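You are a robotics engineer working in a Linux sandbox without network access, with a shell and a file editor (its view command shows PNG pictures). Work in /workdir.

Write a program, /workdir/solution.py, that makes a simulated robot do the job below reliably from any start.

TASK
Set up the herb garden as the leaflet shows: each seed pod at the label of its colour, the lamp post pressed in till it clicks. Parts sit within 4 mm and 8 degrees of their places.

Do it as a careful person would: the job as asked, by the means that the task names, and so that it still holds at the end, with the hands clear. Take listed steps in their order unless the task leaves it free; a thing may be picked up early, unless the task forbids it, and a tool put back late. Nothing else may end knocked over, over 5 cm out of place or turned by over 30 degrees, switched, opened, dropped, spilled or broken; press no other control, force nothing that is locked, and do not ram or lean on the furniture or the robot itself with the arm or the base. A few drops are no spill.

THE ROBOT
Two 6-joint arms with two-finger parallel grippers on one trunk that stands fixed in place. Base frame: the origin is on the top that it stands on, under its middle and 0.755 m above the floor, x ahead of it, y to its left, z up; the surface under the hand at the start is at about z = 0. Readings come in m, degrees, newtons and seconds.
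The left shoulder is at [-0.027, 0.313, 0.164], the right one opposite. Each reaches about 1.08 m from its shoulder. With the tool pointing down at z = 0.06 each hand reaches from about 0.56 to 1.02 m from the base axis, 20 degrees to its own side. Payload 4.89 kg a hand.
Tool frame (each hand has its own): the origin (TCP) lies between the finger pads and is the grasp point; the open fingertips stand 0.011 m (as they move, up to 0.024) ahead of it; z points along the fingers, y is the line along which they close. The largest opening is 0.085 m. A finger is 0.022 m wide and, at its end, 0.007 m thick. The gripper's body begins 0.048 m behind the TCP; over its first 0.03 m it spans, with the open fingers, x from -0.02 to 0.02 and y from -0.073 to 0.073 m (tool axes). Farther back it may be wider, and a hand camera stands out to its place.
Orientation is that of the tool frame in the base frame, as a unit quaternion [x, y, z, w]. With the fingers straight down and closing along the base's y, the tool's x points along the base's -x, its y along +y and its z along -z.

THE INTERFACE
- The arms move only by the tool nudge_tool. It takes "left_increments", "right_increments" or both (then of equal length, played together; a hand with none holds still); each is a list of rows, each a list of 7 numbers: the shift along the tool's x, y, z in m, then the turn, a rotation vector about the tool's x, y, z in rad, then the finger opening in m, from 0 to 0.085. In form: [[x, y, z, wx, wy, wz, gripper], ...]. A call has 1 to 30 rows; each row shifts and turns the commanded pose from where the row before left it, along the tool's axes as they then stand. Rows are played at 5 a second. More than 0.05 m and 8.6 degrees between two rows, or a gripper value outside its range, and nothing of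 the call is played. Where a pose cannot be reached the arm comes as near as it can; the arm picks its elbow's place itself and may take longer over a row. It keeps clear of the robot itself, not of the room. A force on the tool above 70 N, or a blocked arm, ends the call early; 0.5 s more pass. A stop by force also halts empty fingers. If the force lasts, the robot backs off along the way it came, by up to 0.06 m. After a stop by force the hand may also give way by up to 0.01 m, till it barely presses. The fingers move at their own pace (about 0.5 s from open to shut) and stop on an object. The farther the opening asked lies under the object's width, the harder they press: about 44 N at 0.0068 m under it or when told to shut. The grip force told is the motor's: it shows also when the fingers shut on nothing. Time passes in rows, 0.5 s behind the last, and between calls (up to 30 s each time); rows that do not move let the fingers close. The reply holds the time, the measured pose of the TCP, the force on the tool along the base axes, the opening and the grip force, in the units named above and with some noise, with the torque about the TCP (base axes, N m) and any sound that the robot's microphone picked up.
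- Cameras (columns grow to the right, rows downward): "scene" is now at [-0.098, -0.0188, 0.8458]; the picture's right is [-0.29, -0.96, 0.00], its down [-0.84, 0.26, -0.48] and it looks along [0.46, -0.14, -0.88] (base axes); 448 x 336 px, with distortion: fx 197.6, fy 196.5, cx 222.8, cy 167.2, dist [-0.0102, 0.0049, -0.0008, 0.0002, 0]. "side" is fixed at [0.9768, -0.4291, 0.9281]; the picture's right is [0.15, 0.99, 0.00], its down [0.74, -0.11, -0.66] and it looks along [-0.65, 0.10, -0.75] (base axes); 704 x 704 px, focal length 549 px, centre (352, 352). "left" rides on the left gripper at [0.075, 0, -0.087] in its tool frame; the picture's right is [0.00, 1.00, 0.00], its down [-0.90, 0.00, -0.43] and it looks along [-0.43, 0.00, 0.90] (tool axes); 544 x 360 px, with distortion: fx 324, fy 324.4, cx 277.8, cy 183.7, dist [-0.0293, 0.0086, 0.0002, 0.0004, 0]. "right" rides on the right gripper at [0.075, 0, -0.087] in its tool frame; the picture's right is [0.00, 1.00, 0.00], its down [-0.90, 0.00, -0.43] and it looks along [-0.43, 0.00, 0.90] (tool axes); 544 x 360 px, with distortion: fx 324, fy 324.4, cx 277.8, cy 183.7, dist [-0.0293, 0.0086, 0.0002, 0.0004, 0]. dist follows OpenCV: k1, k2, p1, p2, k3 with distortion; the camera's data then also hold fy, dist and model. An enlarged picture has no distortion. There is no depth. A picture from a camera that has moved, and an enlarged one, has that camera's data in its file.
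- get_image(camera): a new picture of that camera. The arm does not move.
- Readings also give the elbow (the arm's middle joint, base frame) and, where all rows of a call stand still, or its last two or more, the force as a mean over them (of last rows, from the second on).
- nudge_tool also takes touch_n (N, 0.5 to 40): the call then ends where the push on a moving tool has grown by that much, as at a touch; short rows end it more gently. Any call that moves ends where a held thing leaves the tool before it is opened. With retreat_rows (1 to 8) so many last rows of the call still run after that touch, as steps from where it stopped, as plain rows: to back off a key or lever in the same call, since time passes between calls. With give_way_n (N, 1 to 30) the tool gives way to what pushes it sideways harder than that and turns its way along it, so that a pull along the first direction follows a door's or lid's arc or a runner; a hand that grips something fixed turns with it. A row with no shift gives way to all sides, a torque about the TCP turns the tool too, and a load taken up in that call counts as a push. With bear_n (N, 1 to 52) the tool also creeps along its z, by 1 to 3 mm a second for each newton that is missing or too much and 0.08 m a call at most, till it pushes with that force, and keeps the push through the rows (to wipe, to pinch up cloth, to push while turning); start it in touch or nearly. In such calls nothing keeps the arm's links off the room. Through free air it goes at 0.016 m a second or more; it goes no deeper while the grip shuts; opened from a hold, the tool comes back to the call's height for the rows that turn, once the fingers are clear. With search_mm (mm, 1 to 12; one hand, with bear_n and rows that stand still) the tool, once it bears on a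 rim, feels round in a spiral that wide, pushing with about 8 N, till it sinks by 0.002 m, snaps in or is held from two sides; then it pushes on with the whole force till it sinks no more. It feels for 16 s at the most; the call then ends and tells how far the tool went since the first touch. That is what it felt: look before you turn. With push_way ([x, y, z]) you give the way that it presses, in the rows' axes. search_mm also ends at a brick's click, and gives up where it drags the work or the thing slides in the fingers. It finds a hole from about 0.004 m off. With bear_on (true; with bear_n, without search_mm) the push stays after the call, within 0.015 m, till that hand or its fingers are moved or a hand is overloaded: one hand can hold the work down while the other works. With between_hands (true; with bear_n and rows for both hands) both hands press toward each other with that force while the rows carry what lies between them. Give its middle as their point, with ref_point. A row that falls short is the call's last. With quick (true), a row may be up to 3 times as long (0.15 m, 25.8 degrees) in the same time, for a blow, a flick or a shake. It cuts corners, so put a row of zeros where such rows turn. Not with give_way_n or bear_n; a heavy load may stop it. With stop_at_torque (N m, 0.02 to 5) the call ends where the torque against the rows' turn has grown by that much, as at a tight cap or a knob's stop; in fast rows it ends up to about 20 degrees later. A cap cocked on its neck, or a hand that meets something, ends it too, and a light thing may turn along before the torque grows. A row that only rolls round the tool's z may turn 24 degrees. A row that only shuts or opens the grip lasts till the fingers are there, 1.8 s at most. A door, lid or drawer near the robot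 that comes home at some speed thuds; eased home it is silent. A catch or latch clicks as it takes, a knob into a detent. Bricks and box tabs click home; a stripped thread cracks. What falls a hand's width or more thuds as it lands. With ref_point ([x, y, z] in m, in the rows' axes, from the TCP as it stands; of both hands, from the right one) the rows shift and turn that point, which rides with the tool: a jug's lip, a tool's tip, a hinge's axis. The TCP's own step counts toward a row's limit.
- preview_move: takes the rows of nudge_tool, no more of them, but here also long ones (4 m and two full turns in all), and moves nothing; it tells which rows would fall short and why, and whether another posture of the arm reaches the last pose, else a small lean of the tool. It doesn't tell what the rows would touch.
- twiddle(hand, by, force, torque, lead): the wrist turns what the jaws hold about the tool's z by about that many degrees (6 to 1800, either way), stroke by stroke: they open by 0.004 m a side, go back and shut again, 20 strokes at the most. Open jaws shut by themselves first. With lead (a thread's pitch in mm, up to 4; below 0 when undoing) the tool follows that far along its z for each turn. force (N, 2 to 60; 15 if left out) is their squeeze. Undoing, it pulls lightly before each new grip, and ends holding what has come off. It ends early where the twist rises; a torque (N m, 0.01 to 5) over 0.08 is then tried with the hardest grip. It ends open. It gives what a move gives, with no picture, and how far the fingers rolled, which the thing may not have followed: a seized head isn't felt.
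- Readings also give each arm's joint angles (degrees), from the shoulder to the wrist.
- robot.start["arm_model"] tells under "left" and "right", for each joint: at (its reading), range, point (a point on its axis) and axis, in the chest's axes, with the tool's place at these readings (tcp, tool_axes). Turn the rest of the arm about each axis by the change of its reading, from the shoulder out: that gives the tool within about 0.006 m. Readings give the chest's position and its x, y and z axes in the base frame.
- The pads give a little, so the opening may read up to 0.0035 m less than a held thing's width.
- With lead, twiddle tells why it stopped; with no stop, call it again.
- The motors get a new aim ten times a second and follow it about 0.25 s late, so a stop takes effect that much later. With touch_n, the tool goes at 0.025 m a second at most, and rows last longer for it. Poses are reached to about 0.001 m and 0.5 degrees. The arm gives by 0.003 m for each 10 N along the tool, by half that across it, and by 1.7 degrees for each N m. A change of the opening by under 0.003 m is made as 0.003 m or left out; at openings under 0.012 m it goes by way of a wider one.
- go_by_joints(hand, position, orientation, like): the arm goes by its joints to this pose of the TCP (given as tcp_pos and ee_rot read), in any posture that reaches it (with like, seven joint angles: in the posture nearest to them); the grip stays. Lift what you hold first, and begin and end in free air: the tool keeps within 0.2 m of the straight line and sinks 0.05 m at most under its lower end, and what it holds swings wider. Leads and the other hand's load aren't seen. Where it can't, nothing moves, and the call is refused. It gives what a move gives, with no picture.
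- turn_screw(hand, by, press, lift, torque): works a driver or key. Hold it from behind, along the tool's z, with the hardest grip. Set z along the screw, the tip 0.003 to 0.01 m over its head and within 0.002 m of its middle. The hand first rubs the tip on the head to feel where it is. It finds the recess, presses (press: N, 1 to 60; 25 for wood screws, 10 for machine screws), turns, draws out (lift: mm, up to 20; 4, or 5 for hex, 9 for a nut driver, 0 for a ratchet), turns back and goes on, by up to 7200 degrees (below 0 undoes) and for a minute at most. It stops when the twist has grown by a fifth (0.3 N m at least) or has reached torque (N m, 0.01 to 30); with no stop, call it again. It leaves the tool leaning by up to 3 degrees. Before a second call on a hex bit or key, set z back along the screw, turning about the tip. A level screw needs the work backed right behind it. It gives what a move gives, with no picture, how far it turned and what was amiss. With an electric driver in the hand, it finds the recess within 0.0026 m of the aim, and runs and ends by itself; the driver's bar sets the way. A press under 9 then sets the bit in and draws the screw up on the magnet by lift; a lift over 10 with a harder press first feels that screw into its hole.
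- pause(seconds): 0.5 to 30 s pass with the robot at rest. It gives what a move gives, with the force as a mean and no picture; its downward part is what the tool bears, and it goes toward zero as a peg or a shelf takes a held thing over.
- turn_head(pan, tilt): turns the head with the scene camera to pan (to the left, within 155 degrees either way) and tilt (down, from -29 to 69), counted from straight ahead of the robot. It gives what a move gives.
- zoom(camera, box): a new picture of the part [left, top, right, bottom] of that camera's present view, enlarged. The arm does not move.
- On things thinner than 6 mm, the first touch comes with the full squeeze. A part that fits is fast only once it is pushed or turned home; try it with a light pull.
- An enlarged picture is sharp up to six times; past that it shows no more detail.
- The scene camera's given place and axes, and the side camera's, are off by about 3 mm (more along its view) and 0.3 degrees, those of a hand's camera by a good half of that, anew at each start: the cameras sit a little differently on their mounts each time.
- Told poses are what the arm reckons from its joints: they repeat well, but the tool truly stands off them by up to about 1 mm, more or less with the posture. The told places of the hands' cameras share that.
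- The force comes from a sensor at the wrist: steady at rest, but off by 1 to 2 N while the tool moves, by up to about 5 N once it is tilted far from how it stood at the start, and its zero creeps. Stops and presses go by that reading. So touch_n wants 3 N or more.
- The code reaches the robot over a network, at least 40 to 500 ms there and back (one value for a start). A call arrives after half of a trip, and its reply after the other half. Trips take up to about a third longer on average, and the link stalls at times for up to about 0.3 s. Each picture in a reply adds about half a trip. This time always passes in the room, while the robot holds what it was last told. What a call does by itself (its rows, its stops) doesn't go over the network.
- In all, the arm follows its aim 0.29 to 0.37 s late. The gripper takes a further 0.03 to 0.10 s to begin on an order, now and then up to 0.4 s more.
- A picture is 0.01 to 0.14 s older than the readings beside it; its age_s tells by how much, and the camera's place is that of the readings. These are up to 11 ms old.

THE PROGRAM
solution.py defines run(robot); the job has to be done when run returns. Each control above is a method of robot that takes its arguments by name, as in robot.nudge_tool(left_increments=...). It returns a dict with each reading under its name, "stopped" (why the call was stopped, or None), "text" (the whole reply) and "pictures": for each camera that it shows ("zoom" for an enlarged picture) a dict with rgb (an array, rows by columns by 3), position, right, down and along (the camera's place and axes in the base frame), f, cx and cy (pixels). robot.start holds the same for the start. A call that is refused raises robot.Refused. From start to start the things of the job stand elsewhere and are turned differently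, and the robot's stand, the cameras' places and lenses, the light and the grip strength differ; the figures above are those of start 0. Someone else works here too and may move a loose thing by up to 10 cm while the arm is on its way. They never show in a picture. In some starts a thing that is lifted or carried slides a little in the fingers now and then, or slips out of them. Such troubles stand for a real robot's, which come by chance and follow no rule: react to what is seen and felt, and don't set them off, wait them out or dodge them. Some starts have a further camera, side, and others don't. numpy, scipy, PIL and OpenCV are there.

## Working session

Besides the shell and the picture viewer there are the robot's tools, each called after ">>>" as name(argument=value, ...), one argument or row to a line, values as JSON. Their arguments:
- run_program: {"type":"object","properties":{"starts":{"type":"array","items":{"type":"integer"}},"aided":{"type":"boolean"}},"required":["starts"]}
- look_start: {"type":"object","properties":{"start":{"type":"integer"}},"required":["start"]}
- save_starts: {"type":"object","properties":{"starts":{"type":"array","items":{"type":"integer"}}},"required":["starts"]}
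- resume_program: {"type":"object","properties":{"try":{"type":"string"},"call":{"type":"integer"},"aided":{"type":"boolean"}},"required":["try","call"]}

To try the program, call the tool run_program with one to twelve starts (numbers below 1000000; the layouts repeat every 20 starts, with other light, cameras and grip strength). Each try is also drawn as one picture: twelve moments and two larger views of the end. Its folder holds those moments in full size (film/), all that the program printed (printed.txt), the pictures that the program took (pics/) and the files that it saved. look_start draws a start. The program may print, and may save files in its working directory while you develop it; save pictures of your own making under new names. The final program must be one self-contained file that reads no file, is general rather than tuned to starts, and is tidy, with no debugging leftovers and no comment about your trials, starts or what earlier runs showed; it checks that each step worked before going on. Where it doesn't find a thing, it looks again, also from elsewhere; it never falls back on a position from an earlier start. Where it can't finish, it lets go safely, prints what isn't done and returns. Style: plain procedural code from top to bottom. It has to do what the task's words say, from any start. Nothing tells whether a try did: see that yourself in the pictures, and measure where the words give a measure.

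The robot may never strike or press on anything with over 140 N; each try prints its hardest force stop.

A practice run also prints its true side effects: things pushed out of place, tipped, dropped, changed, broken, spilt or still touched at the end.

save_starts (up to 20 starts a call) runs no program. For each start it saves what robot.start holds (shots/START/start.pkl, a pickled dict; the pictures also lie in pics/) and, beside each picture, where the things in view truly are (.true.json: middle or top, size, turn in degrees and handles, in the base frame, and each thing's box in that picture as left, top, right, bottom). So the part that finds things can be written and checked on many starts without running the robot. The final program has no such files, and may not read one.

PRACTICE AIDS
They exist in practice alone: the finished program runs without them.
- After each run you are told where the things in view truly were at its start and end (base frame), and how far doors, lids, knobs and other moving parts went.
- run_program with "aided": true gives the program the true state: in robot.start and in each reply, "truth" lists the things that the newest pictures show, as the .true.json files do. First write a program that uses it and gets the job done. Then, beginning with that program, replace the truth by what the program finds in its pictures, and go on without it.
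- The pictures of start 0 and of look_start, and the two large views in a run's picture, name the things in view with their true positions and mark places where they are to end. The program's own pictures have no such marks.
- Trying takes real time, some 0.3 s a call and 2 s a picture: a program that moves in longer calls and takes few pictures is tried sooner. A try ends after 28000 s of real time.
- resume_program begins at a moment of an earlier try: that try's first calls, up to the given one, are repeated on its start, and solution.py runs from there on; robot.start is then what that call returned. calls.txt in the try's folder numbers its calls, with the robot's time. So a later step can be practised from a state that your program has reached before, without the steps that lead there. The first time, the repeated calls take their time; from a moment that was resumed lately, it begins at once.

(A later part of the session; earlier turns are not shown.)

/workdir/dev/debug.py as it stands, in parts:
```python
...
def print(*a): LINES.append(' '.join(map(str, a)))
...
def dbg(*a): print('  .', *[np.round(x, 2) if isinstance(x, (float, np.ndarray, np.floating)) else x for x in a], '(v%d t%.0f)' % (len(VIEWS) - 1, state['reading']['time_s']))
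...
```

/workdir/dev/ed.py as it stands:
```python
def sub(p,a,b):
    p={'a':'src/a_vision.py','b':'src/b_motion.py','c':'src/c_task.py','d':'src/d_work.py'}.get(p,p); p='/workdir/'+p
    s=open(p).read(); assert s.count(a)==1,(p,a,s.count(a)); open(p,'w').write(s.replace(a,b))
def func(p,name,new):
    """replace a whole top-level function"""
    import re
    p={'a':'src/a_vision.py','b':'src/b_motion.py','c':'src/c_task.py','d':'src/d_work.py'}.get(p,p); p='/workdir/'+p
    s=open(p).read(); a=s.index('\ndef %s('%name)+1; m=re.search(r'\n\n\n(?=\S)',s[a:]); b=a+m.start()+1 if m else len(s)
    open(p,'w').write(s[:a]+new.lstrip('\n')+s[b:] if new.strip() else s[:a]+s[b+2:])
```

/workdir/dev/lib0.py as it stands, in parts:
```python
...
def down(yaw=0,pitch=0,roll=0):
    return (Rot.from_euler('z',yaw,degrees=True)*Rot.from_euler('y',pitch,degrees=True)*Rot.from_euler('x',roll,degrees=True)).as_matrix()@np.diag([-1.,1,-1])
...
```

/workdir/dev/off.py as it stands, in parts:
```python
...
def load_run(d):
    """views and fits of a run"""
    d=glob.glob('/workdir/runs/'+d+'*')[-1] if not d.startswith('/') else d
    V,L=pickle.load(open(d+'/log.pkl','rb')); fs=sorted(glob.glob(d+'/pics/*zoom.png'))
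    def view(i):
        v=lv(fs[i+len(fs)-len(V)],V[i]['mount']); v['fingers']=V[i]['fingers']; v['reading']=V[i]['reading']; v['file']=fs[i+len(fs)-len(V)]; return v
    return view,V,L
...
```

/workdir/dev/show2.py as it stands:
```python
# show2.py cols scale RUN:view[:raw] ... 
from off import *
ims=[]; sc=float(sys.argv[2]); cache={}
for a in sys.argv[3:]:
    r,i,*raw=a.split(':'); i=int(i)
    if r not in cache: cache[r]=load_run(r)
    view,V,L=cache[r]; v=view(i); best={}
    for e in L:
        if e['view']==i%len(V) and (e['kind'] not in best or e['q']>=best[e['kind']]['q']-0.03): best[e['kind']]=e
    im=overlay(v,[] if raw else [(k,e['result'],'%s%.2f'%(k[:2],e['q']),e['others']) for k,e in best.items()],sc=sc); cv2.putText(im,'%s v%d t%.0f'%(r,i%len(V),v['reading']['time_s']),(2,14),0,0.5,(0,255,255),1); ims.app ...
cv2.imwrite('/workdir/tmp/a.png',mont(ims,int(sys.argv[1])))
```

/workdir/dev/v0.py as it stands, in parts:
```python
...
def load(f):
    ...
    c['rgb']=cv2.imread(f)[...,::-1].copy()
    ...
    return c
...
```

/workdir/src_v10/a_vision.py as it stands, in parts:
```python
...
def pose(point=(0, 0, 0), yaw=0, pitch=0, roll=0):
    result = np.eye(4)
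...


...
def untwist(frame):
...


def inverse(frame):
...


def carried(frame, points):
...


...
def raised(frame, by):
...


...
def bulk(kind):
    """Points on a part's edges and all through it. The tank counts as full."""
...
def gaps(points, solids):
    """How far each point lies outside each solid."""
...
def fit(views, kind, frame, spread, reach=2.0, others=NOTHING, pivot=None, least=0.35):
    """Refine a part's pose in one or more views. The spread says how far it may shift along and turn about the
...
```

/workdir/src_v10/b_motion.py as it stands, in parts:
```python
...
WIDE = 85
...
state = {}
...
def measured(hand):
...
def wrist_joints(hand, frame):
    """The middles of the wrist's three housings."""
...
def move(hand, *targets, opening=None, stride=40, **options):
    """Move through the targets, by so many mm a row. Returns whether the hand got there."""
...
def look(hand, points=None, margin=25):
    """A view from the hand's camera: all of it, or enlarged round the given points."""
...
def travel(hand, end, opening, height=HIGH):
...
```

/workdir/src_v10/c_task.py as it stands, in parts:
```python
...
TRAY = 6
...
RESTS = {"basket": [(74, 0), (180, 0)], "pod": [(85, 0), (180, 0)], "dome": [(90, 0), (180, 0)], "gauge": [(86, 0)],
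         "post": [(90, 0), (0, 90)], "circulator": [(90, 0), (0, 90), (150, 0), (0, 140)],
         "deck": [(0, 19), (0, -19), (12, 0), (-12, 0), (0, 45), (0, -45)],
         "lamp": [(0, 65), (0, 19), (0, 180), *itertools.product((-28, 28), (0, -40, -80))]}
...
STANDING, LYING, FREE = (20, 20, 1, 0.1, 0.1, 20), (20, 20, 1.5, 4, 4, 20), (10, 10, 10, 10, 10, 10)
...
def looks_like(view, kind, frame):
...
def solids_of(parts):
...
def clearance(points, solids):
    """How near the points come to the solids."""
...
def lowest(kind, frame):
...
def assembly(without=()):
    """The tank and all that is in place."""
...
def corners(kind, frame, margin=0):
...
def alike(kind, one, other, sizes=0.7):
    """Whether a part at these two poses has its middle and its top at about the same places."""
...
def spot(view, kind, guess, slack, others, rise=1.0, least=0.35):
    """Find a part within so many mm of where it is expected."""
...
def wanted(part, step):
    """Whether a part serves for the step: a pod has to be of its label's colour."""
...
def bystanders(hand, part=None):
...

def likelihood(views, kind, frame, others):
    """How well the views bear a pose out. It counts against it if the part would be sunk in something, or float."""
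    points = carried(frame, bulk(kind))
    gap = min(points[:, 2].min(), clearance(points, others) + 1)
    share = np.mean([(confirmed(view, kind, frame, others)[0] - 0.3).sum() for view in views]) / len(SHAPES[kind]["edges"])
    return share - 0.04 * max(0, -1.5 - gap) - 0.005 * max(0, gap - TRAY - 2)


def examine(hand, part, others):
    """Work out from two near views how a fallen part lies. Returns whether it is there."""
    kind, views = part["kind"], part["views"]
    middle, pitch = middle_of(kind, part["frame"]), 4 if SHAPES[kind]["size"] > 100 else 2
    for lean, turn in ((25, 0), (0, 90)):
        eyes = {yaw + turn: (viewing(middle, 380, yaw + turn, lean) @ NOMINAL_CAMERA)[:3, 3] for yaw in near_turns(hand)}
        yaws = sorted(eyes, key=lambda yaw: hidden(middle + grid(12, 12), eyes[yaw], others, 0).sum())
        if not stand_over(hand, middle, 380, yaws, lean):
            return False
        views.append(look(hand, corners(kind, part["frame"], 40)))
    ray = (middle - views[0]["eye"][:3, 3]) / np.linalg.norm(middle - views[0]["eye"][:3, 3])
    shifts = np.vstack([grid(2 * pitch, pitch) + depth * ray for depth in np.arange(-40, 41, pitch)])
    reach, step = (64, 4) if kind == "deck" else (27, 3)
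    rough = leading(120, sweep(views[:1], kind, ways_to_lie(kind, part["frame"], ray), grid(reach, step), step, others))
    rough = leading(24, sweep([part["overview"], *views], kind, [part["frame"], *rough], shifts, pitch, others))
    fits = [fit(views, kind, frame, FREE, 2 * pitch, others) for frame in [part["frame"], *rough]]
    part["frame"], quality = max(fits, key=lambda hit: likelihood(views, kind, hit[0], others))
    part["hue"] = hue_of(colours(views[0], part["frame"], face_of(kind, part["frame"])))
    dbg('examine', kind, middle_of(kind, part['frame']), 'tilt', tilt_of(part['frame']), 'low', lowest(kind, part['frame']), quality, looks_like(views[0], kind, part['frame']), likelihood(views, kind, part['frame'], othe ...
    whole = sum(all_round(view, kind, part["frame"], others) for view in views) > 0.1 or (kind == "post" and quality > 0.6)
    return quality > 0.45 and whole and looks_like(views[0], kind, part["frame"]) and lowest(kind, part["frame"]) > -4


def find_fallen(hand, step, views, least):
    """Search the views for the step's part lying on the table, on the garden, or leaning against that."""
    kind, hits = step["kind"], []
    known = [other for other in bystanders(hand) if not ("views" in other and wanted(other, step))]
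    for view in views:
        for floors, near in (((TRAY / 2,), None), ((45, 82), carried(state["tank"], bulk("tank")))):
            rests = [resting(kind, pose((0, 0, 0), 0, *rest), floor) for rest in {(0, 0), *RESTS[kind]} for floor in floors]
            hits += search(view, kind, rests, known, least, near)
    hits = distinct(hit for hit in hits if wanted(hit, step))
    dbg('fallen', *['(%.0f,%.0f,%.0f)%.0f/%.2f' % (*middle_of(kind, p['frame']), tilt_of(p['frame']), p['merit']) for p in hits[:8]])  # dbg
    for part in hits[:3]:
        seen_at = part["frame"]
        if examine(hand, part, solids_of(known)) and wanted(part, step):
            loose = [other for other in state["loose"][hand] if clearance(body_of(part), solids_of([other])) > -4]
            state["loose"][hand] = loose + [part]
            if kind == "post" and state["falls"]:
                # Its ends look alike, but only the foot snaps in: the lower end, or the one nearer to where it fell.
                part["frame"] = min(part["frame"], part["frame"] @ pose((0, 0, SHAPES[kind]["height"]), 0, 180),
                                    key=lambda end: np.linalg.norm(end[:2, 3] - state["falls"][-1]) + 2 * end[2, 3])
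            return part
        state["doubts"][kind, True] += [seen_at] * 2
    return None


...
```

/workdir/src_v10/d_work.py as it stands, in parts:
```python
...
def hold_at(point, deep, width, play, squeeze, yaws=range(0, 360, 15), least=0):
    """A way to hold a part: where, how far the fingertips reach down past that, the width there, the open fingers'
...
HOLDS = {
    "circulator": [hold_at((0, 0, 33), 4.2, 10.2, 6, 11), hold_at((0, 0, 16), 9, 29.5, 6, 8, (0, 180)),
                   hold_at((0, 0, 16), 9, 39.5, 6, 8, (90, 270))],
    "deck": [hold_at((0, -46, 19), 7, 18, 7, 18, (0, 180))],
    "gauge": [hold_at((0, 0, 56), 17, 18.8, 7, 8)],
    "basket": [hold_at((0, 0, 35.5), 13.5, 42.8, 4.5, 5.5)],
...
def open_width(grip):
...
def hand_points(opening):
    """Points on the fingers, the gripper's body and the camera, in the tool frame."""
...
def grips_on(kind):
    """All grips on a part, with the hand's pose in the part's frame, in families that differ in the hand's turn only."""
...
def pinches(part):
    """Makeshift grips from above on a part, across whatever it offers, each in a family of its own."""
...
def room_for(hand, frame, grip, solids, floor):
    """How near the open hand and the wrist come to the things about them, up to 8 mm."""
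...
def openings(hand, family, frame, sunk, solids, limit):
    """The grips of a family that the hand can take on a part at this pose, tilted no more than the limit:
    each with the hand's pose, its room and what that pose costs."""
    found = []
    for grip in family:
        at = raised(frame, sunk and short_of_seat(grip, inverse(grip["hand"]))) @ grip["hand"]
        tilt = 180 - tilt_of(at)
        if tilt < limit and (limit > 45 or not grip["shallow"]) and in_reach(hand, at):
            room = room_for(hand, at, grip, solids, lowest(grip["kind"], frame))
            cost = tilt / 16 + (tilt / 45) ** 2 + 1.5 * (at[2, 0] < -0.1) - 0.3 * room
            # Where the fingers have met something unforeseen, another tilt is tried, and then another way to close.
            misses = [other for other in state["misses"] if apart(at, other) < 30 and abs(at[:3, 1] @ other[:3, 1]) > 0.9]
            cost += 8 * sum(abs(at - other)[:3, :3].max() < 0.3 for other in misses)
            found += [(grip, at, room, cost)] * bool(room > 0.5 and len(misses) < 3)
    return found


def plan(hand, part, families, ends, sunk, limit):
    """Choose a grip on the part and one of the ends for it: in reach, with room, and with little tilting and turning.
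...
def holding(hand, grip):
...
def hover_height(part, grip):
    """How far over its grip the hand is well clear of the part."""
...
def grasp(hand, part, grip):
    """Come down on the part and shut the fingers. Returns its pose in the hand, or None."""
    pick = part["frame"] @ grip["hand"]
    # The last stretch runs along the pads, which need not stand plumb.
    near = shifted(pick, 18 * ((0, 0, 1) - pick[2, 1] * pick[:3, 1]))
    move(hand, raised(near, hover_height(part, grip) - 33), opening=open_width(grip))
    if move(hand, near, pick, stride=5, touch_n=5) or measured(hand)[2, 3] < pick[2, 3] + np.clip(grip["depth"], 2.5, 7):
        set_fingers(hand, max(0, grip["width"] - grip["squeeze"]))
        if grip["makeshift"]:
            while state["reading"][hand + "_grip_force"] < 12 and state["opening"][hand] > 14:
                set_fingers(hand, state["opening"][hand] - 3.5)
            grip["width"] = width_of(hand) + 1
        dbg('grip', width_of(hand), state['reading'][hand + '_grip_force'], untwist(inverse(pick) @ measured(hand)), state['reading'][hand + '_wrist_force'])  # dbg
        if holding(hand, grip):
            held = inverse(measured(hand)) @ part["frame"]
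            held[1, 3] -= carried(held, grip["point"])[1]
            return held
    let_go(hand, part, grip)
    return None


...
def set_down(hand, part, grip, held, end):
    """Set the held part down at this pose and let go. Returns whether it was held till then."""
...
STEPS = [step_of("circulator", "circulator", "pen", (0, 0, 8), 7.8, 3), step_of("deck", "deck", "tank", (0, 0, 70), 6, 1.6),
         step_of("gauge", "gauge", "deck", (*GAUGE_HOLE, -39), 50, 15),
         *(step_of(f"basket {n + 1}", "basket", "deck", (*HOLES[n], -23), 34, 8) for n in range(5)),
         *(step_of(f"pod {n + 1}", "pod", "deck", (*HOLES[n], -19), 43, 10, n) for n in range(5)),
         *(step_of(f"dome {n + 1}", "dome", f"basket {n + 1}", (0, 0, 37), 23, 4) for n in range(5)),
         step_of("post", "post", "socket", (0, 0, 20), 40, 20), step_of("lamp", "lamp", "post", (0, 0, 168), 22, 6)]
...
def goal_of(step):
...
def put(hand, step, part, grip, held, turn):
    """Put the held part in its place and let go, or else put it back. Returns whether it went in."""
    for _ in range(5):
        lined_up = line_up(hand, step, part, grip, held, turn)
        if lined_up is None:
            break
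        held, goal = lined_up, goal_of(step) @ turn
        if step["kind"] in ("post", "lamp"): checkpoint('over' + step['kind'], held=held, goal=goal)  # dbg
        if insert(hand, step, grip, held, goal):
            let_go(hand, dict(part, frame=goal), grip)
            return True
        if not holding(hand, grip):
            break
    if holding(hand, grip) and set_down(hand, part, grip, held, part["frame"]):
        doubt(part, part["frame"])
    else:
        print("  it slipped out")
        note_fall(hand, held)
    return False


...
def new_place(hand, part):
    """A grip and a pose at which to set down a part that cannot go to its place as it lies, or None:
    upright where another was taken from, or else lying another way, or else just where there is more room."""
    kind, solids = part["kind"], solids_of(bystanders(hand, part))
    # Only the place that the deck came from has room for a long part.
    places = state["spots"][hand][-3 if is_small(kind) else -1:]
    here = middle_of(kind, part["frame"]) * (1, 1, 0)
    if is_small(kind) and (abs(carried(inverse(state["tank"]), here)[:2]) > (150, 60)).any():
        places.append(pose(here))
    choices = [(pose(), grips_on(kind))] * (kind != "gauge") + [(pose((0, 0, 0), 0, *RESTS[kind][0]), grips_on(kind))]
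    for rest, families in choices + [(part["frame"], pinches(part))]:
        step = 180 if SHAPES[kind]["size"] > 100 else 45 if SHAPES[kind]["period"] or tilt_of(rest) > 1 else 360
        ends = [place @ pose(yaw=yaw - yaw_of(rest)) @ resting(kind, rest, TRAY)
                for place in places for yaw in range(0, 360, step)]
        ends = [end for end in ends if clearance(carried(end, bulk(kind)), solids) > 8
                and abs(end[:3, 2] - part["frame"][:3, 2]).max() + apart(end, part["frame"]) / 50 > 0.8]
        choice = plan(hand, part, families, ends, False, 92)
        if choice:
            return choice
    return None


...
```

View /workdir/tmp/a.png

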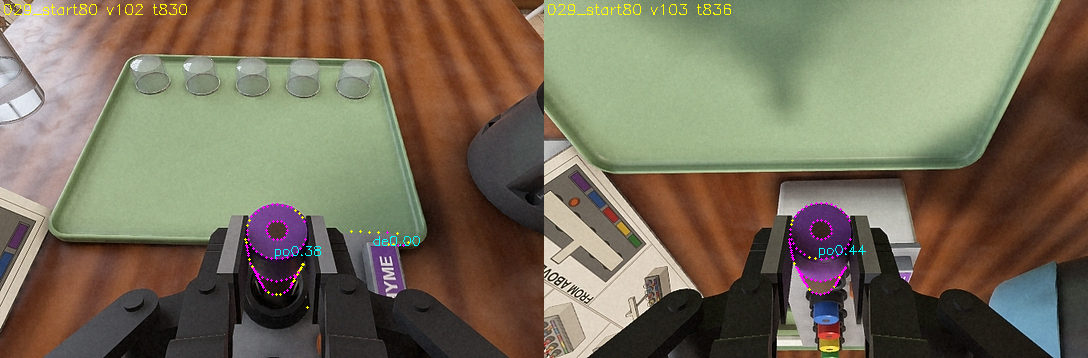

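```bash
cd /workdir; awk '$0 ~ /50[0-9]\.[0-9]/' runs/029_start80/calls.txt | cut -c1-260 | head; head -3 runs/029_start80/calls.txt | cut -c1-200; ls runs/029_start80/film; cat > dev/t60.py <<'E'
from off import *
import off
off.reachable=lambda *a,**k: True
r='029_start80'; view,V,L=load_run(r); state.clear()
state.update(pickle.load(open('/workdir/runs/%s/cp_basket5.pkl'%r,'rb')))
state['misses']=[]; state['doubts']=collections.defaultdict(list); state['falls']=[np.array([426,-185.])]
c=[l for l in L if l['view']==62 and l['kind']=='pod']
fr=min(c,key=lambda l:np.linalg.norm(l['result'][:3,3]-(409.14,-228.34,8.71)))['result']; print(fr)
state['reading']=V[62]['reading']; state['aim']['right']=measured('right')
part=dict(kind='pod',frame=fr,views=[1]); state['loose']['right']=[p for p in state['loose']['right'] if p['kind']=='dome']+[part]
step=[s for s in STEPS if s['name']=='pod 1'][0]
grip,end=plan('right',part,grips_on('pod'),[goal_of(step)],True,92)
pick=fr@grip['hand']; print(pick, hover_height(part,grip), state['tank'], 'far', state['far'])
sol=solids_of(bystanders('right',part))
for dz in (0,20,40,60,80):
    T=raised(pick,dz); print(dz,T[:3,3],'room',room_for('right',T,grip,sol,0),'joints',wrist_joints('right',T).ravel())
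    for w in (open_width(grip),open_width(grip)+20):
        P=hand_points(w); g=gaps(carried(T,P),sol).min(1); print('     w',w,'min',g.min(),P[g.argmin()])
E
cd dev; python3 t60.py; grep -n "def finger_boxes" -A14 ../src/a_vision.py; grep -n "def box_edges" -A8 ../src/a_vision.py;  grep -n "def gaps" -A8 ../src/a_vision.py; grep -n '"tank"' -A6 ../src/a_vision.py | head -30
```

```text
258 500.8 s preview_move
259 507.6 s nudge_tool
260 509.3 s nudge_tool
261 509.3 s preview_move
1 1.3 s nudge_tool
2 1.4 s preview_move
3 3.2 s nudge_tool
00_0s.png
01_50s.png
02_94s.png
03_143s.png
04_230s.png
05_326s.png
06_404s.png
07_575s.png
08_804s.png
09_1009s.png
10_1207s.png
11_1388s.png
[[   0.02    0.98    0.21  409.14]
 [  -0.09    0.21   -0.97 -228.34]
 [  -1.      0.      0.1     8.71]
 [   0.      0.      0.      1.  ]]
  . plan pod at [ 409.14 -228.34    8.71] cost 13.89 depth 4.5 tilts 64.45 20.04 turns -47.51 -120.04 refused 0
[[  -0.09    0.98   -0.19  422.39]
 [   0.42    0.21    0.88 -289.39]
 [   0.9     0.     -0.43   21.52]
 [   0.      0.      0.      1.  ]] 39.5009517835537 [[   0.03    1.      0.    321.98]
 [  -1.      0.03   -0.   -156.48]
 [  -0.      0.      1.      0.  ]
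 [   0.      0.      0.      1.  ]] far 524.9360863001206
0 [ 422.39 -289.39   21.52] room 1.417535471705719 joints [ 468.64 -502.77  125.9   418.69 -473.67  207.51  351.24 -589.46  207.51]
     w 36.9 min 1.417535471705719 [ 14.   -38.88 -15.93]
     w 56.9 min -1.745561836208708 [  4.2  -35.45  19.81]
20 [ 422.39 -289.39   41.52] room 1.417535471705719 joints [ 468.64 -502.77  145.9   418.69 -473.67  227.51  351.24 -589.46  227.51]
     w 36.9 min 1.417535471705719 [ 14.   -38.88 -15.93]
     w 56.9 min -1.745561836208708 [  4.2  -35.45  19.81]
40 [ 422.39 -289.39   61.52] room 0.4524599821036759 joints [ 468.64 -502.77  165.9   418.69 -473.67  247.51  351.24 -589.46  247.51]
     w 36.9 min 0.4524599821036759 [ 14.   -38.88 -15.93]
     w 56.9 min -1.745561836208708 [  4.2  -35.45  19.81]
60 [ 422.39 -289.39   81.52] room 2.372401824008591 joints [ 468.64 -502.77  185.9   418.69 -473.67  267.51  351.24 -589.46  267.51]
     w 36.9 min 2.372401824008591 [  5.   -31.45  17.07]
     w 56.9 min -1.5686694552176021 [  0.   -35.45  19.81]
80 [ 422.39 -289.39  101.52] room 5.820937036003357 joints [ 468.64 -502.77  205.9   418.69 -473.67  287.51  351.24 -589.46  287.51]
     w 36.9 min 5.820937036003357 [ -8.   -30.12  17.07]
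     w 56.9 min 1.927609869952093 [-11.   -33.95  19.81]
224:def finger_boxes(width):
225-    """Pads, fingers and links at this opening, as boxes in the tool frame."""
226-    half, tip = width / 2, fingertip(width)
227-    boxes = [(-11, 11, half, half + 7, tip - 38, tip), (-8, 8, half + 7, half + 13, tip - 38, tip - 6),
228-             (-14, 14, half, half + 32, tip - 58, tip - 39)]
229-    return boxes + [(x0, x1, -y1, -y0, z0, z1) for x0, x1, y0, y1, z0, z1 in boxes]
230-
231-
232-# ---------------------------------------------------------------- matching shapes in pictures
233-
234-def make_view(shot, mount, fingers):
235-    """A picture with its camera's pose, its colour gradients and the fingers that stand in it."""
236-    told = pose(1000 * np.asarray(shot["position"]))
237-    told[:3, :3] = Rotation.from_matrix(np.c_[shot["right"], shot["down"], shot["along"]]).as_matrix()
238-    smooth = cv2.GaussianBlur(shot["rgb"].astype(np.float32), (0, 0), 0.8)
92:def box_edges(x0, x1, y0, y1, z0, z1, pitch):
93-    return np.vstack([rectangle(x0, x1, y0, y1, z, pitch) for z in (z0, z1)]
94-                     + [line((x, y, z0), (x, y, z1), pitch) for x in (x0, x1) for y in (y0, y1)])
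95-
96-
97-def tube_edges(outer_x, outer_y, inner_x, inner_y, z, pitch, x=0, y=0):
98-    return np.vstack([rectangle(x - half_x, x + half_x, y - half_y, y + half_y, z, pitch, corner=1)
99-                      for half_x, half_y in ((outer_x, outer_y), (inner_x, inner_y))])
100-
213:def gaps(points, solids):
214-    """How far each point lies outside each solid."""
215-    heights = (points @ solids[..., :3].reshape(-1, 3).T).reshape(len(points), *solids.shape[:2])
216-    return (heights - solids[..., 3]).max(2)
217-
218-
219-def fingertip(width):
220-    """How far the fingertips stand ahead of the TCP at this opening."""
221-    return np.sqrt(57.5 ** 2 - (width / 2 - 5.7) ** 2) - 33
139:    "tank": shape(
140-        [rectangle(-150.2, 150.2, -60.15, 60.15, 74.5, 6, corner=8),
141-         rectangle(-146.1, 146.1, -56.1, 56.1, 74.5, 14, corner=4),
142-         rectangle(-149.3, 149.3, -59.3, 59.3, 0.3, 10, corner=8),
143-         tube_edges(12.25, 10.25, 8.3, 6.3, 60, 2.5, *SOCKET), tube_edges(24.1, 19.1, 20.6, 15.6, 15.8, 9, *PEN)],
144-        [*tube_walls(149.8, 59.8, 146.1, 56.1, 0, 74.5), (-12.2, 12.2, 59, 84.2, 10, 60)],
145-        size=162, height=76, period=360),
--
210:    return np.vstack([points, mesh[abs(mesh[:, 1]) < 61 if kind == "tank" else gaps(mesh, part["solids"]).min(1) < 0.5]])
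211-
212-
213-def gaps(points, solids):
214-    """How far each point lies outside each solid."""
215-    heights = (points @ solids[..., :3].reshape(-1, 3).T).reshape(len(points), *solids.shape[:2])
216-    return (heights - solids[..., 3]).max(2)
```

```bash
cd /workdir; f(){ echo "== $1"; awk -v s="$2" '$0==s{p=1} p' runs/029_start$1/log.txt | grep -E "$4" | cut -c1-150 | head -$3; }; f 82 "basket 5" 22 '^[a-zA-Z]|SABOT|examine|plan|grip|hover|right t|slipped'; f 88 "dome 1" 30 '^[a-zA-Z]|SABOT|examine|plan|grip|hover|right t|slipped|garden'; f 89 circulator 30 '^[a-zA-Z]|SABOT|examine|plan|grip|hover|left t|slipped|garden'; grep -n -B3 -m2 garden runs/029_start88/log.txt | cut -c1-120 | tail -3; grep -n 'garden' runs/029_start88/log.txt | cut -c1-100
```

```text
== 82
basket 5
  . plan basket at [ 247.67 -379.24    6.11] cost -4.37 depth 10.36 tilts 20.0 20.0 turns 10.63 -24.58 refused 0 (v52 t411)
  . hover basket [ 247.81 -380.34    7.31] moved [ 0.14 -1.11  1.19  0.    0.01  0.  ] 0.83 (v53 t418)
  . grip 41.3 20.1 [ 0.5  -0.14 -0.43  0.16 -0.27 -0.04] [0.6, -0.1, 0.2] (v53 t423)
  SABOTAGE 15 [ 304.1 -333.1  138.8]
  it slipped out
  . examine basket [ 264.65 -277.19   16.49] tilt 75.51 low -1.6 0.69 True 0.35 round 0.3 0.52 (v57 t459)
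  . no plan 0 31 0 (v57 t459)
  . no plan 0 92 0 (v57 t459)
  . no plan 0 92 0 (v57 t459)
  . no plan 0 92 0 (v57 t459)
  . no plan 0 92 0 (v57 t459)
  . examine basket [ 306.67 -259.82   56.08] tilt 79.45 low 36.97 0.59 False 0.1 round 0.0 0.0 (v61 t494)
  . examine basket [ 310.7  -272.35   39.2 ] tilt 90.63 low 17.66 0.72 False 0.17 round 0.0 0.0 (v63 t505)
  . examine basket [ 311.68 -279.89   46.14] tilt 89.69 low 24.8 0.62 False 0.12 round 0.0 0.0 (v65 t512)
  . examine basket [ 361.14 -201.51   70.44] tilt 1.19 low 46.7 0.88 True 0.15 round 0.77 0.6 (v68 t545)
  . no plan 0 31 0 (v68 t545)
  . plan basket at [ 361.06 -201.03   46.94] cost 5.96 depth 0 tilts 1.19 0.01 turns 78.29 88.75 refused 0 (v68 t545)
  . hover basket [ 360.72 -201.43   47.61] moved [ 0.45 -0.25  0.67  0.   -0.   -0.01] 0.86 (v69 t554)
  . grip 37.8 0.2 [-0.37 -0.53 -1.07  0.23  0.15  0.07] [0.4, -0.8, 3.7] (v69 t558)
  . examine basket [ 264.69 -277.07   16.38] tilt 75.66 low -1.75 0.65 True 0.31 round 0.22 0.37 (v73 t590)
  . no plan 0 31 0 (v73 t590)
== 88
dome 1
  . plan dome at [ 503.82 -549.89    5.84] cost -10.65 depth 10.0 tilts 0.0 0.07 turns 33.16 -43.82 refused 0 (v118 t1256)
  . hover dome [ 504.87 -549.72    3.52] moved [ 1.05  0.18 -2.33 -0.    0.03 -0.01] 0.72 (v119 t1262)
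  . grip 42.0 19.0 [-0.06  0.04 -0.31 -0.01  0.01  0.12] [-0.5, 0.0, 0.8] (v119 t1268)
    [right t=1277] [ 425.1 -220.7  140.1] [-0.3, 0.3, 0.0] heard: thud
  SABOTAGE 30 [ 425.1 -220.7  140.1]
  it slipped out
  . examine dome [ 365.6  -253.12   22.59] tilt 177.62 low 4.61 0.68 True 0.42 round 0.31 0.44 (v123 t1297)
  . no plan 0 31 0 (v123 t1297)
  . no plan 0 92 0 (v123 t1297)
  . no plan 0 92 0 (v123 t1297)
  . plan dome at [ 365.49 -252.38   40.58] cost -2.62 depth 7 tilts 47.68 40.03 turns 117.16 91.9 refused 0 (v123 t1297)
  . hover dome [ 365.59 -251.39   40.67] moved [ 0.69  0.71 -0.13  0.01  0.    0.12] 0.37 (v124 t1310)
  . examine dome [ 364.09 -259.19   57.91] tilt 19.54 low 33.74 0.5 True 0.1 round 0.24 0.47 (v128 t1334)
  . plan dome at [ 365.55 -253.34   40.95] cost -8.06 depth 8.21 tilts 13.23 10.05 turns 116.33 69.67 refused 0 (v128 t1334)
  . hover dome [ 366.59 -260.51   41.03] moved [ 5.95  3.42  2.32 -1.66 -0.18  4.65] 0.43 (v129 t1340)
  . grip 37.1 0.0 [ 0.41  0.11 -0.44 -0.13 -0.2  -0.01] [0.0, 0.9, 0.1] (v129 t1347)
  . examine dome [ 366.48 -251.13   53.27] tilt 5.09 low 33.42 0.52 True 0.11 round 0.48 0.2 (v133 t1375)
  . plan dome at [ 364.9  -251.39   35.34] cost -8.93 depth 10.0 tilts 5.09 0.07 turns 38.42 -13.78 refused 0 (v133 t1375)
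  . hover dome [ 365.2  -251.99   35.38] moved [ 0.29 -0.61  0.06 -0.03 -0.01  0.27] 0.31 (v134 t1382)
  . examine dome [ 365.77 -252.46   53.93] tilt 2.83 low 34.93 0.55 True 0.14 round 0.38 0.29 (v138 t1404)
  . plan dome at [ 365.36 -251.67   35.96] cost -10.21 depth 10.0 tilts 2.83 0.07 turns 85.93 76.2 refused 0 (v138 t1404)
  . hover dome [ 365.73 -251.78   36.16] moved [ 0.36 -0.1   0.22 -0.01 -0.    0.05] 0.5 (v139 t1410)
  . grip 37.1 0.0 [-0.24  0.12  0.43  0.11  0.1  -0.27] [0.1, -0.1, 0.5] (v139 t1417)
  . examine dome [ 366.01 -259.57   59.53] tilt 19.61 low 35.38 0.55 True 0.14 round 0.31 0.42 (v143 t1443)
  . plan dome at [ 365.7  -253.53   42.57] cost -8.1 depth 10.0 tilts 19.61 0.07 turns -44.04 -103.8 refused 0 (v143 t1443)
  . hover dome [ 363.9  -250.17   42.51] moved [-3.33 -1.4  -1.22  0.22 -0.01 -0.63] 0.29 (v144 t1452)
  . examine dome [ 366.78 -250.77   52.58] tilt 5.55 low 32.58 0.5 True 0.1 round 0.46 0.16 (v148 t1475)
  . plan dome at [ 365.11 -251.28   34.66] cost -7.92 depth 10.0 tilts 5.55 0.07 turns 37.87 -13.8 refused 0 (v148 t1475)
  . hover dome [ 365.13 -252.15   34.67] moved [ 0.01 -0.87 -0.01 -0.03 -0.    0.31] 0.34 (v149 t1482)
== 89
circulator
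  . garden [ 353.   -106.13] -175.39 0.81 (v0 t4)
  . plan circulator at [250.2   67.17   6.34] cost -12.76 depth 4.2 tilts 0.02 0.0 turns 132.26 135.04 refused 0 (v6 t36)
  . hover circulator [250.7   66.67   5.5 ] moved [-0.5   0.5  -0.84 -0.01 -0.02 -0.31] 0.97 (v7 t54)
  . grip 9.9 38.6 [ 0.14 -0.39 -0.05 -0.06 -0.04  0.08] [0.2, -0.4, 0.4] (v7 t61)
  SABOTAGE 11 [339.7  -9.8 137.5]
  it slipped out
  . garden [ 354.64 -167.62] -174.22 0.82 (v9 t73)
  . garden [ 354.52 -167.62] -174.24 0.8 (v10 t80)
  . examine circulator [340.84 -69.97  24.75] tilt 40.92 low 1.34 0.67 True 0.29 round 0.41 0.38 (v13 t134)
  . plan circulator at [329.03 -66.07  10.39] cost -4.16 depth 0.47 tilts 29.51 20.0 turns -18.78 102.58 refused 0 (v13 t134)
  . hover circulator [328.34 -65.87  10.43] moved [-0.01  0.57 -0.44 -0.03  0.06  0.07] 0.7 (v14 t147)
  . grip 0.0 29.9 [ 0.06 -0.42  0.18 -0.1   0.07  0.11] [-0.2, -0.6, -0.3] (v14 t154)
  . examine circulator [334.68 -67.89  16.97] tilt 137.36 low 0.52 0.77 True 0.28 round 0.59 0.43 (v18 t212)
  . no plan 0 31 0 (v18 t212)
  . no plan 0 92 0 (v18 t212)
  . no plan 0 92 0 (v18 t212)
  . no plan 0 92 0 (v18 t212)
  . plan circulator at [346.9  -71.93  30.95] cost -7.21 depth 6 tilts 0.0 0.05 turns -46.73 -34.05 refused 0 (v18 t212)
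  . hover circulator [346.62 -71.48  31.2 ] moved [-0.35  0.46  0.09  0.05 -0.03 -0.02] 0.89 (v19 t226)
  . grip 40.0 19.3 [-0.47 -0.34 -0.54  0.02 -0.1  -0.14] [0.7, -0.6, 0.7] (v19 t236)
    [left t=248] [253.6  66.5  39.3] [0.5, -0.7, 0.9] stopped in row 9 (left hand): TOUCH
  . examine circulator [250.73  65.58  23.79] tilt 138.05 low 7.22 0.91 True 0.34 round 0.82 0.67 (v24 t307)
  . no plan 0 31 0 (v24 t307)
  . no plan 0 92 0 (v24 t307)
  . no plan 0 92 0 (v24 t307)
  . no plan 0 92 0 (v24 t307)
  . plan circulator at [263.43  65.67  37.92] cost -8.0 depth 6 tilts 0.0 0.0 turns -137.33 -47.11 refused 0 (v24 t307)
  . hover circulator [263.86  65.81  37.31] moved [-0.15 -0.72  0.16 -0.02 -0.17  0.19] 0.82 (v25 t318)
  . grip 40.0 18.8 [-0.02 -0.02  0.33 -0.2   0.02  0.06] [0.7, -0.9, 0.7] (v25 t325)
74-  . way [104.] (v36 t496)
75-  . sight tank [-0.43 -0.67  0.    0.    0.    0.58] 0.21 (v37 t510)
76:  . garden [ 323.15 -114.08] -13.66 0.89 (v38 t514)
2:  . garden [ 326.75 -129.49] -5.24 0.9 (v0 t5)
76:  . garden [ 323.15 -114.08] -13.66 0.89 (v38 t514)
```

```bash
cd /workdir; sed -n '60,80p' runs/029_start88/log.txt | cut -c1-190; echo; grep -h -B1 '\. garden' runs/02[47]_*/log.txt | grep -c 'sight'; for d in runs/02[4789]_*; do n=$(grep -c '\. garden \[' $d/log.txt); [ $n -gt 1 ] && echo $d $(grep '\. garden \[' $d/log.txt | cut -c11-60 | sed -n '1p;$p' | tr '\n' ' '); done
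```

```text
  . no plan 0 92 0 (v31 t410)
  . no plan 0 92 0 (v31 t410)
  . sight tank [-0.11  0.16  0.01  0.02 -0.02 -0.01] 0.88 (v32 t427)
  . seen dec(376,230)1.38 lam(377,87)1.44 pos(502,66)0.62 gau(317,67)0.78 (v33 t431)
  . fallen (226,-88,64)92/0.93 (220,-79,21)157/0.81 (211,-76,63)147/0.79 (233,-84,102)89/0.62 (240,-96,98)85/0.61 (187,-70,18)93/0.56 (214,-78,22)0/0.55 (730,73,20)138/0.45 (v33 t431)
  . examine circulator [220.34 -74.58  29.91] tilt 87.07 low 8.82 0.64 True 0.21 round 0.52 0.34 (v35 t474)
  . no plan 0 31 0 (v35 t474)
  . no plan 0 92 0 (v35 t474)
  . no plan 0 92 0 (v35 t474)
  . no plan 0 92 0 (v35 t474)
  . plan circulator at [218.17 -93.43  28.93] cost -3.18 depth 6 tilts 0.0 0.05 turns -144.3 -135.04 refused 0 (v35 t474)
  . hover circulator [217.74 -93.92  28.87] moved [ 0.03  0.37 -0.54 -0.42 -0.    0.05] 0.6 (v36 t484)
    [left t=489] [220.9 -76.5  50.9] [-0.4, -0.2, 0.4] stopped in row 10 (left hand): TOUCH
  . grip 44.1 26.5 [ 1.28  0.18 -4.88 -0.82  0.18 -0.5 ] [0.3, -0.9, 3.6] (v36 t496)
  . way [104.] (v36 t496)
  . sight tank [-0.43 -0.67  0.    0.    0.    0.58] 0.21 (v37 t510)
  . garden [ 323.15 -114.08] -13.66 0.89 (v38 t514)
  . seen dec(376,230)1.28 lam(377,87)1.44 pos(502,66)0.72 gau(316,67)0.78 (v39 t522)
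  . fallen (272,-71,63)153/0.81 (286,-81,101)98/0.77 (267,-66,18)98/0.71 (279,-71,18)97/0.66 (269,-79,23)93/0.65 (277,-78,97)83/0.64 (210,-131,60)85/0.62 (276,-84,65)93/0.62 (v39 t522)
  . examine circulator [272.06 -68.3   26.98] tilt 2.65 low 8.0 0.8 True 0.35 round 0.56 0.64 (v41 t565)
  . plan circulator at [272.83 -67.88   8.  ] cost -6.69 depth 0.47 tilts 20.98 20.0 turns -22.35 65.33 refused 0 (v41 t565)

0
runs/024_start47 [ 294.78 -165.35] 26.26 0.84 (v0 t4) [ 295.18 -165.13] 26.3 0.85 (v1 t9)
runs/027_start101 [ 295.29 -167.79] 32.64 0.8 (v0 t4) [ 295.07 -167.84] 32.69 0.8 (v1 t11)
runs/027_start106 [ 364.84 -162.09] 7.56 0.93 (v0 t4) [ 364.85 -161.79] 7.56 0.91 (v1 t10)
runs/027_start107 [ 294.75 -164.76] 26.42 0.89 (v0 t4) [ 294.59 -164.27] 26.39 0.87 (v1 t10)
runs/028_start81 [ 293.26 -170.44] 32.42 0.87 (v0 t4) [ 293.58 -170.69] 32.44 0.91 (v1 t9)
runs/028_start86 [ 366.38 -161.69] 8.06 0.88 (v0 t3) [ 366.15 -161.71] 8.05 0.83 (v1 t8)
runs/028_start87 [ 294.49 -165.21] 26.49 0.88 (v0 t5) [ 294.55 -164.97] 26.49 0.9 (v1 t11)
runs/029_start81 [ 293.26 -170.45] 32.42 0.87 (v0 t4) [ 293.55 -170.65] 32.45 0.9 (v1 t10)
runs/029_start86 [ 366.34 -161.65] 8.04 0.9 (v0 t3) [ 366.22 -161.66] 8.06 0.84 (v1 t8)
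runs/029_start87 [ 294.38 -165.28] 26.49 0.9 (v0 t5) [ 294.51 -164.98] 26.5 0.89 (v1 t11)
runs/029_start88 [ 326.75 -129.49] -5.24 0.9 (v0 t5) [ 323.15 -114.08] -13.66 0.89 (v38 t514)
runs/029_start89 [ 353. -106.13] -175.39 0.81 (v0 t4) [ 354.52 -167.62] -174.24 0.8 (v10 t80)
```

```bash
cd /workdir; sed -n '3,60p' runs/029_start88/log.txt | grep -E '^[a-zA-Z]|SABOT|examine|\. plan|grip|left t|slipped' | cut -c1-150; cd dev; python3 show2.py 3 1.0 029_start88:34:raw 029_start88:36:raw 029_start88:37:raw
```

```text
  . plan circulator at [251.62  66.55   6.67] cost -12.75 depth 4.2 tilts 0.02 0.0 turns 132.52 144.17 refused 0 (v6 t35)
  . grip 9.9 38.7 [ 0.03 -0.31  0.16 -0.11 -0.12  0.05] [-0.5, -0.1, -0.1] (v7 t59)
    [left t=64] [ 232.9 -127.5  137.1] [0.2, -0.4, -0.4] stopped in row 19 (left hand): the held thing left the tool; the commanded pose is now the me
  it slipped out
  . examine circulator [219.12 -76.78  29.6 ] tilt 88.66 low 8.69 0.63 True 0.21 round 0.74 0.37 (v11 t115)
  . plan circulator at [218.37 -95.76  29.16] cost -7.0 depth 6 tilts 0.0 0.05 turns -124.9 -122.74 refused 0 (v11 t115)
    [left t=132] [219.2 -77.6  53.4] [0.5, 0.7, 1.1] stopped in row 10 (left hand): TOUCH
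  . examine circulator [218.04 -85.41  27.03] tilt 86.93 low 5.97 0.64 True 0.2 round 0.52 0.2 (v16 t194)
  . examine circulator [224.95 -74.44  41.67] tilt 89.87 low 21.63 0.68 True 0.21 round 0.0 0.07 (v20 t259)
  . examine circulator [219.45 -75.29  30.01] tilt 93.5 low 9.71 0.7 True 0.15 round 0.17 0.49 (v22 t273)
  . plan circulator at [217.7  -94.18  31.17] cost -8.29 depth 6 tilts 0.0 0.05 turns 51.93 37.22 refused 0 (v22 t273)
    [left t=290] [218.3 -76.6  54.8] [0.7, -1.0, 0.8] stopped in row 9 (left hand): TOUCH
  . examine circulator [218.39 -85.04  27.78] tilt 88.7 low 7.27 0.65 True 0.2 round 0.35 0.22 (v27 t346)
  . examine circulator [218.24 -84.78  27.21] tilt 88.41 low 6.62 0.66 True 0.21 round 0.45 0.13 (v31 t410)
```

View /workdir/tmp/a.png

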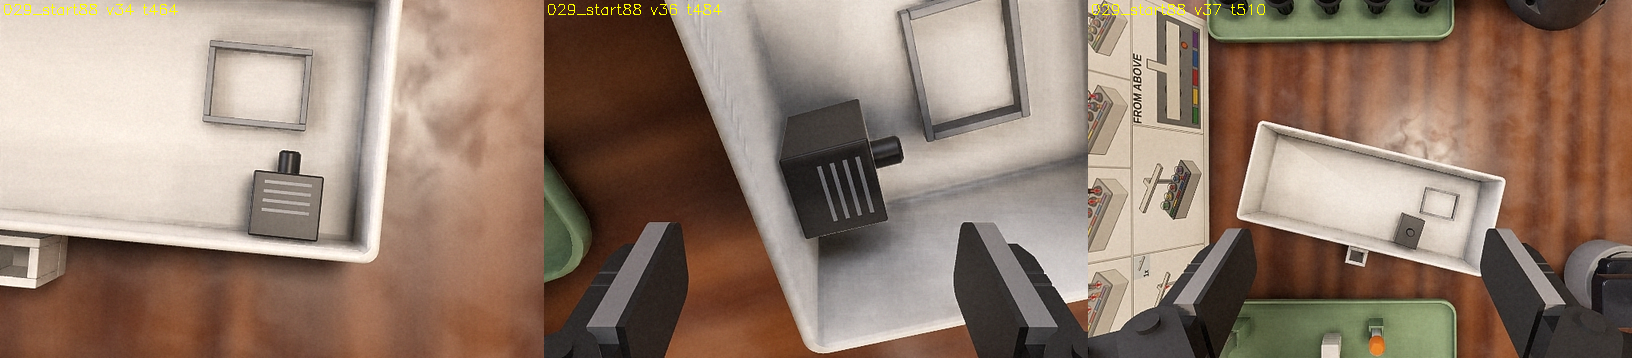

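```bash
cd /workdir/dev; python3 - <<'E'
from ed import *
func('d','confirm','''def hover(hand, part, grip, others):
    """Bring the hand just above its grip, opened wide for a better view if there is room.
    Close by other things it feels its way down. Returns whether it got there."""
    above = raised(part["frame"] @ grip["hand"], hover_height(part, grip))
    rooms = {rise: room_for(hand, raised(above, rise), dict(grip, play=grip["play"] + 10), others, 0)
             for rise in range(0, 250, 15)}
    rise = min(rooms, key=lambda rise: (rooms[rise] < 8, rise))
    opening = min(WIDE, open_width(grip) + 20 * (rooms[0] > 3))
    dbg('rise', rise, rooms[0])  # dbg
    return travel(hand, raised(above, rise), opening) and (rise == 0 or move(hand, above, stride=5, touch_n=5))


def confirm(hand, part, grip):
    """Look at the part from just above its grip, and note how it lies. Returns whether it is there."""
    kind, others = part["kind"], solids_of(bystanders(hand, part))
    if not hover(hand, part, grip, others):
        state["misses"].append(part["frame"] @ grip["hand"])
        return False
    view = look(hand, corners(kind, part["frame"], 8))
    frame, quality = spot(view, kind, part["frame"], 8, others, 0.3 if part["views"] else 3, 0.2)
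    dbg('hover', kind, frame[:3, 3], 'moved', untwist(inverse(part['frame']) @ frame), quality)  # dbg
    if part["views"]:
        part["frame"] = fit([*part["views"], view], kind, frame, FREE, 1.5, others)[0]
        return quality > 0.3
    frame[2, 3] = TRAY * (frame[2, 3] > 3.5)
    part["frame"] = fit([view], kind, frame, (5, 5, 0.1, 0.1, 0.1, 3), 2, others)[0]
    return quality > (0.6 if kind == "dome" else 0.45) and looks_like(view, kind, part["frame"])
''')
sub('d','''    rise = min(rooms, key=lambda rise: (rooms[rise] < 8, rise))
''','''    rise = next((rise for rise, room in rooms.items() if room >= 8), max(rooms))
''')
sub('d','''    move(hand, raised(near, hover_height(part, grip) - 33), opening=open_width(grip))
''','''    move(hand, raised(near, hover_height(part, grip) - 33), opening=open_width(grip), stride=5, touch_n=5)
''')
sub('d','''    if holding(hand, grip) and set_down(hand, part, grip, held, part["frame"]):
''','''    if holding(hand, grip):
        state["misses"].append(goal_of(step) @ turn @ inverse(held))
    if holding(hand, grip) and set_down(hand, part, grip, held, part["frame"]):
''')
sub('d','''            # Where the fingers have met something unforeseen, another tilt is tried, and then another way to close.
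''','''            # Where the hand has failed before, another tilt is tried, and then another way to close.
''')
sub('d','''    choices = [(pose(), grips_on(kind))] * (kind != "gauge") + [(pose((0, 0, 0), 0, *RESTS[kind][0]), grips_on(kind))]
    for rest, families in choices + [(part["frame"], pinches(part))]:
''','''    rests = [(0, 0)] * (kind != "gauge") + RESTS[kind][:2 if kind == "circulator" else 1]
    choices = [(pose((0, 0, 0), 0, *rest), grips_on(kind)) for rest in rests]
    for rest, families in choices + [(part["frame"], pinches(part))]:
''')
sub('d','''    "circulator": [hold_at((0, 0, 33), 4.2, 10.2, 6, 11), hold_at((0, 0, 16), 9, 29.5, 6, 8, (0, 180)),
                   hold_at((0, 0, 16), 9, 39.5, 6, 8, (90, 270))],
''','''    "circulator": [hold_at((0, 0, 33), 4.2, 10.2, 6, 11), hold_at((0, 0, 16), 9, 29.5, 6, 8, (0, 180)),
                   hold_at((0, 0, 16), 9, 39.5, 6, 8, (90, 270)),
                   *(hold_at((x, 0, 16), 9, 29.5, 6, 8, (0, 180), -2.5) for x in (-10, 10))],
''')
sub('c','''def likelihood(views, kind, frame, others):
    """How well the views bear a pose out. It counts against it if the part would be sunk in something, or float."""
    points = carried(frame, bulk(kind))
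    gap = min(points[:, 2].min(), clearance(points, others) + 1)
''','''def gap_under(kind, frame, others):
    """How far a part at this pose is from the table or whatever else could bear it."""
    return min(lowest(kind, frame), clearance(carried(frame, bulk(kind)), others) + 1)


def likelihood(views, kind, frame, others):
    """How well the views bear a pose out. It counts against it if the part would be sunk in something, or float."""
    gap = gap_under(kind, frame, others)
''')
sub('c','''    return quality > 0.45 and whole and looks_like(views[0], kind, part["frame"]) and lowest(kind, part["frame"]) > -4
''','''    borne = lowest(kind, part["frame"]) > -4 and gap_under(kind, part["frame"], others) < 20
    return quality > 0.45 and whole and borne and looks_like(views[0], kind, part["frame"])
''')
sub('c','''        if examine(hand, part, solids_of(known)) and wanted(part, step):
''','''        if (examine(hand, part, solids_of(known)) and wanted(part, step)
                and not any(other["kind"] == kind and alike(kind, part["frame"], other["frame"]) for other in assembly())):
''')
E
cd ..; grep -h 'examine' runs/02[4-9]_*/log.txt | awk '/True/{for(i=1;i<=NF;i++) if($i=="low") l=$(i+1); if(l>14) print}' | cut -c1-130 | awk '{k=$3; n[k]++; if(n[k]<=7) print}'; grep -n "def is_small" -A4 src/a_vision.py
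```

```text
  . examine lamp [ 325.37 -193.21  104.74] tilt 6.5 low 86.5 0.16 True -0.06 round 0.0 0.0 (v138 t973)
  . examine lamp [ 578.38 -155.62   38.38] tilt 17.55 low 14.09 0.55 True 0.08 round 0.0 0.0 (v143 t1076)
  . examine post [ 379.84 -126.71   33.21] tilt 82.37 low 14.56 0.14 True -0.06 round 0.0 0.0 (v116 t1015)
  . examine lamp [420.28 -20.41  40.11] tilt 0.68 low 22.97 0.27 True -0.01 round 0.0 0.0 (v163 t1353)
  . examine lamp [445.38   4.87  50.85] tilt 50.09 low 29.81 0.42 True 0.05 round 0.04 0.0 (v185 t1395)
  . examine lamp [ 594.33 -295.93   74.72] tilt 23.57 low 21.79 0.28 True -0.01 round 0.0 0.0 (v141 t1074)
  . examine dome [ 344.01 -157.36   55.75] tilt 90.9 low 34.83 0.58 True 0.13 round 0.0 0.0 (v89 t649)
  . examine deck [615.81 -93.48  38.35] tilt 172.5 low 25.46 0.48 True 0.0 round 0.0 0.0 (v21 t248)
  . examine deck [507.27  85.45 135.43] tilt 106.42 low 35.56 0.24 True -0.11 round 0.0 0.0 (v32 t490)
  . examine deck [254.82  -6.78  80.99] tilt 5.03 low 58.5 0.92 True 0.57 round 0.89 0.75 (v17 t173)
  . examine deck [283.85  51.39  79.81] tilt 6.16 low 51.52 0.81 True 0.46 round 0.69 0.54 (v17 t166)
  . examine gauge [378.54 -52.51 115.03] tilt 1.52 low 82.43 0.75 True 0.41 round 0.9 0.43 (v29 t301)
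  . examine gauge [ 310.76 -165.85   89.13] tilt 87.29 low 80.47 0.68 True 0.42 round 0.39 0.36 (v22 t183)
  . examine deck [245.77 129.38  46.09] tilt 7.57 low 26.02 0.91 True 0.51 round 0.91 0.76 (v18 t152)
  . examine gauge [393.93 -55.07  63.77] tilt 2.07 low 31.14 0.88 True 0.44 round 0.82 0.66 (v22 t199)
  . examine basket [ 361.14 -201.51   70.44] tilt 1.19 low 46.7 0.88 True 0.15 round 0.77 0.6 (v68 t545)
  . examine basket [ 374.56 -214.7   104.68] tilt 0.04 low 81.17 0.81 True 0.44 round 0.82 0.58 (v45 t342)
  . examine dome [ 278.46 -168.88  116.61] tilt 1.4 low 98.09 0.64 True 0.29 round 0.39 0.14 (v97 t756)
  . examine circulator [224.95 -74.44  41.67] tilt 89.87 low 21.63 0.68 True 0.21 round 0.0 0.07 (v20 t259)
  . examine dome [ 364.09 -259.19   57.91] tilt 19.54 low 33.74 0.5 True 0.1 round 0.24 0.47 (v128 t1334)
  . examine dome [ 366.48 -251.13   53.27] tilt 5.09 low 33.42 0.52 True 0.11 round 0.48 0.2 (v133 t1375)
  . examine dome [ 365.77 -252.46   53.93] tilt 2.83 low 34.93 0.55 True 0.14 round 0.38 0.29 (v138 t1404)
  . examine dome [ 366.01 -259.57   59.53] tilt 19.61 low 35.38 0.55 True 0.14 round 0.31 0.42 (v143 t1443)
  . examine dome [ 366.78 -250.77   52.58] tilt 5.55 low 32.58 0.5 True 0.1 round 0.46 0.16 (v148 t1475)
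  . examine pod [ 239.58 -203.99   93.82] tilt 82.47 low 81.68 0.78 True 0.48 round 0.64 0.69 (v106 t1044)
  . examine pod [ 241.47 -221.4    92.09] tilt 84.11 low 80.32 0.8 True 0.49 round 0.73 0.64 (v111 t1101)
  . examine pod [ 370.66 -169.83   64.3 ] tilt 94.01 low 50.82 0.64 True 0.12 round 0.0 0.0 (v70 t563)
190:def is_small(kind):
191-    return max(SHAPES[kind]["size"], SHAPES[kind]["height"]) < 100
192-
193-
194-def middle_of(kind, frame):
```

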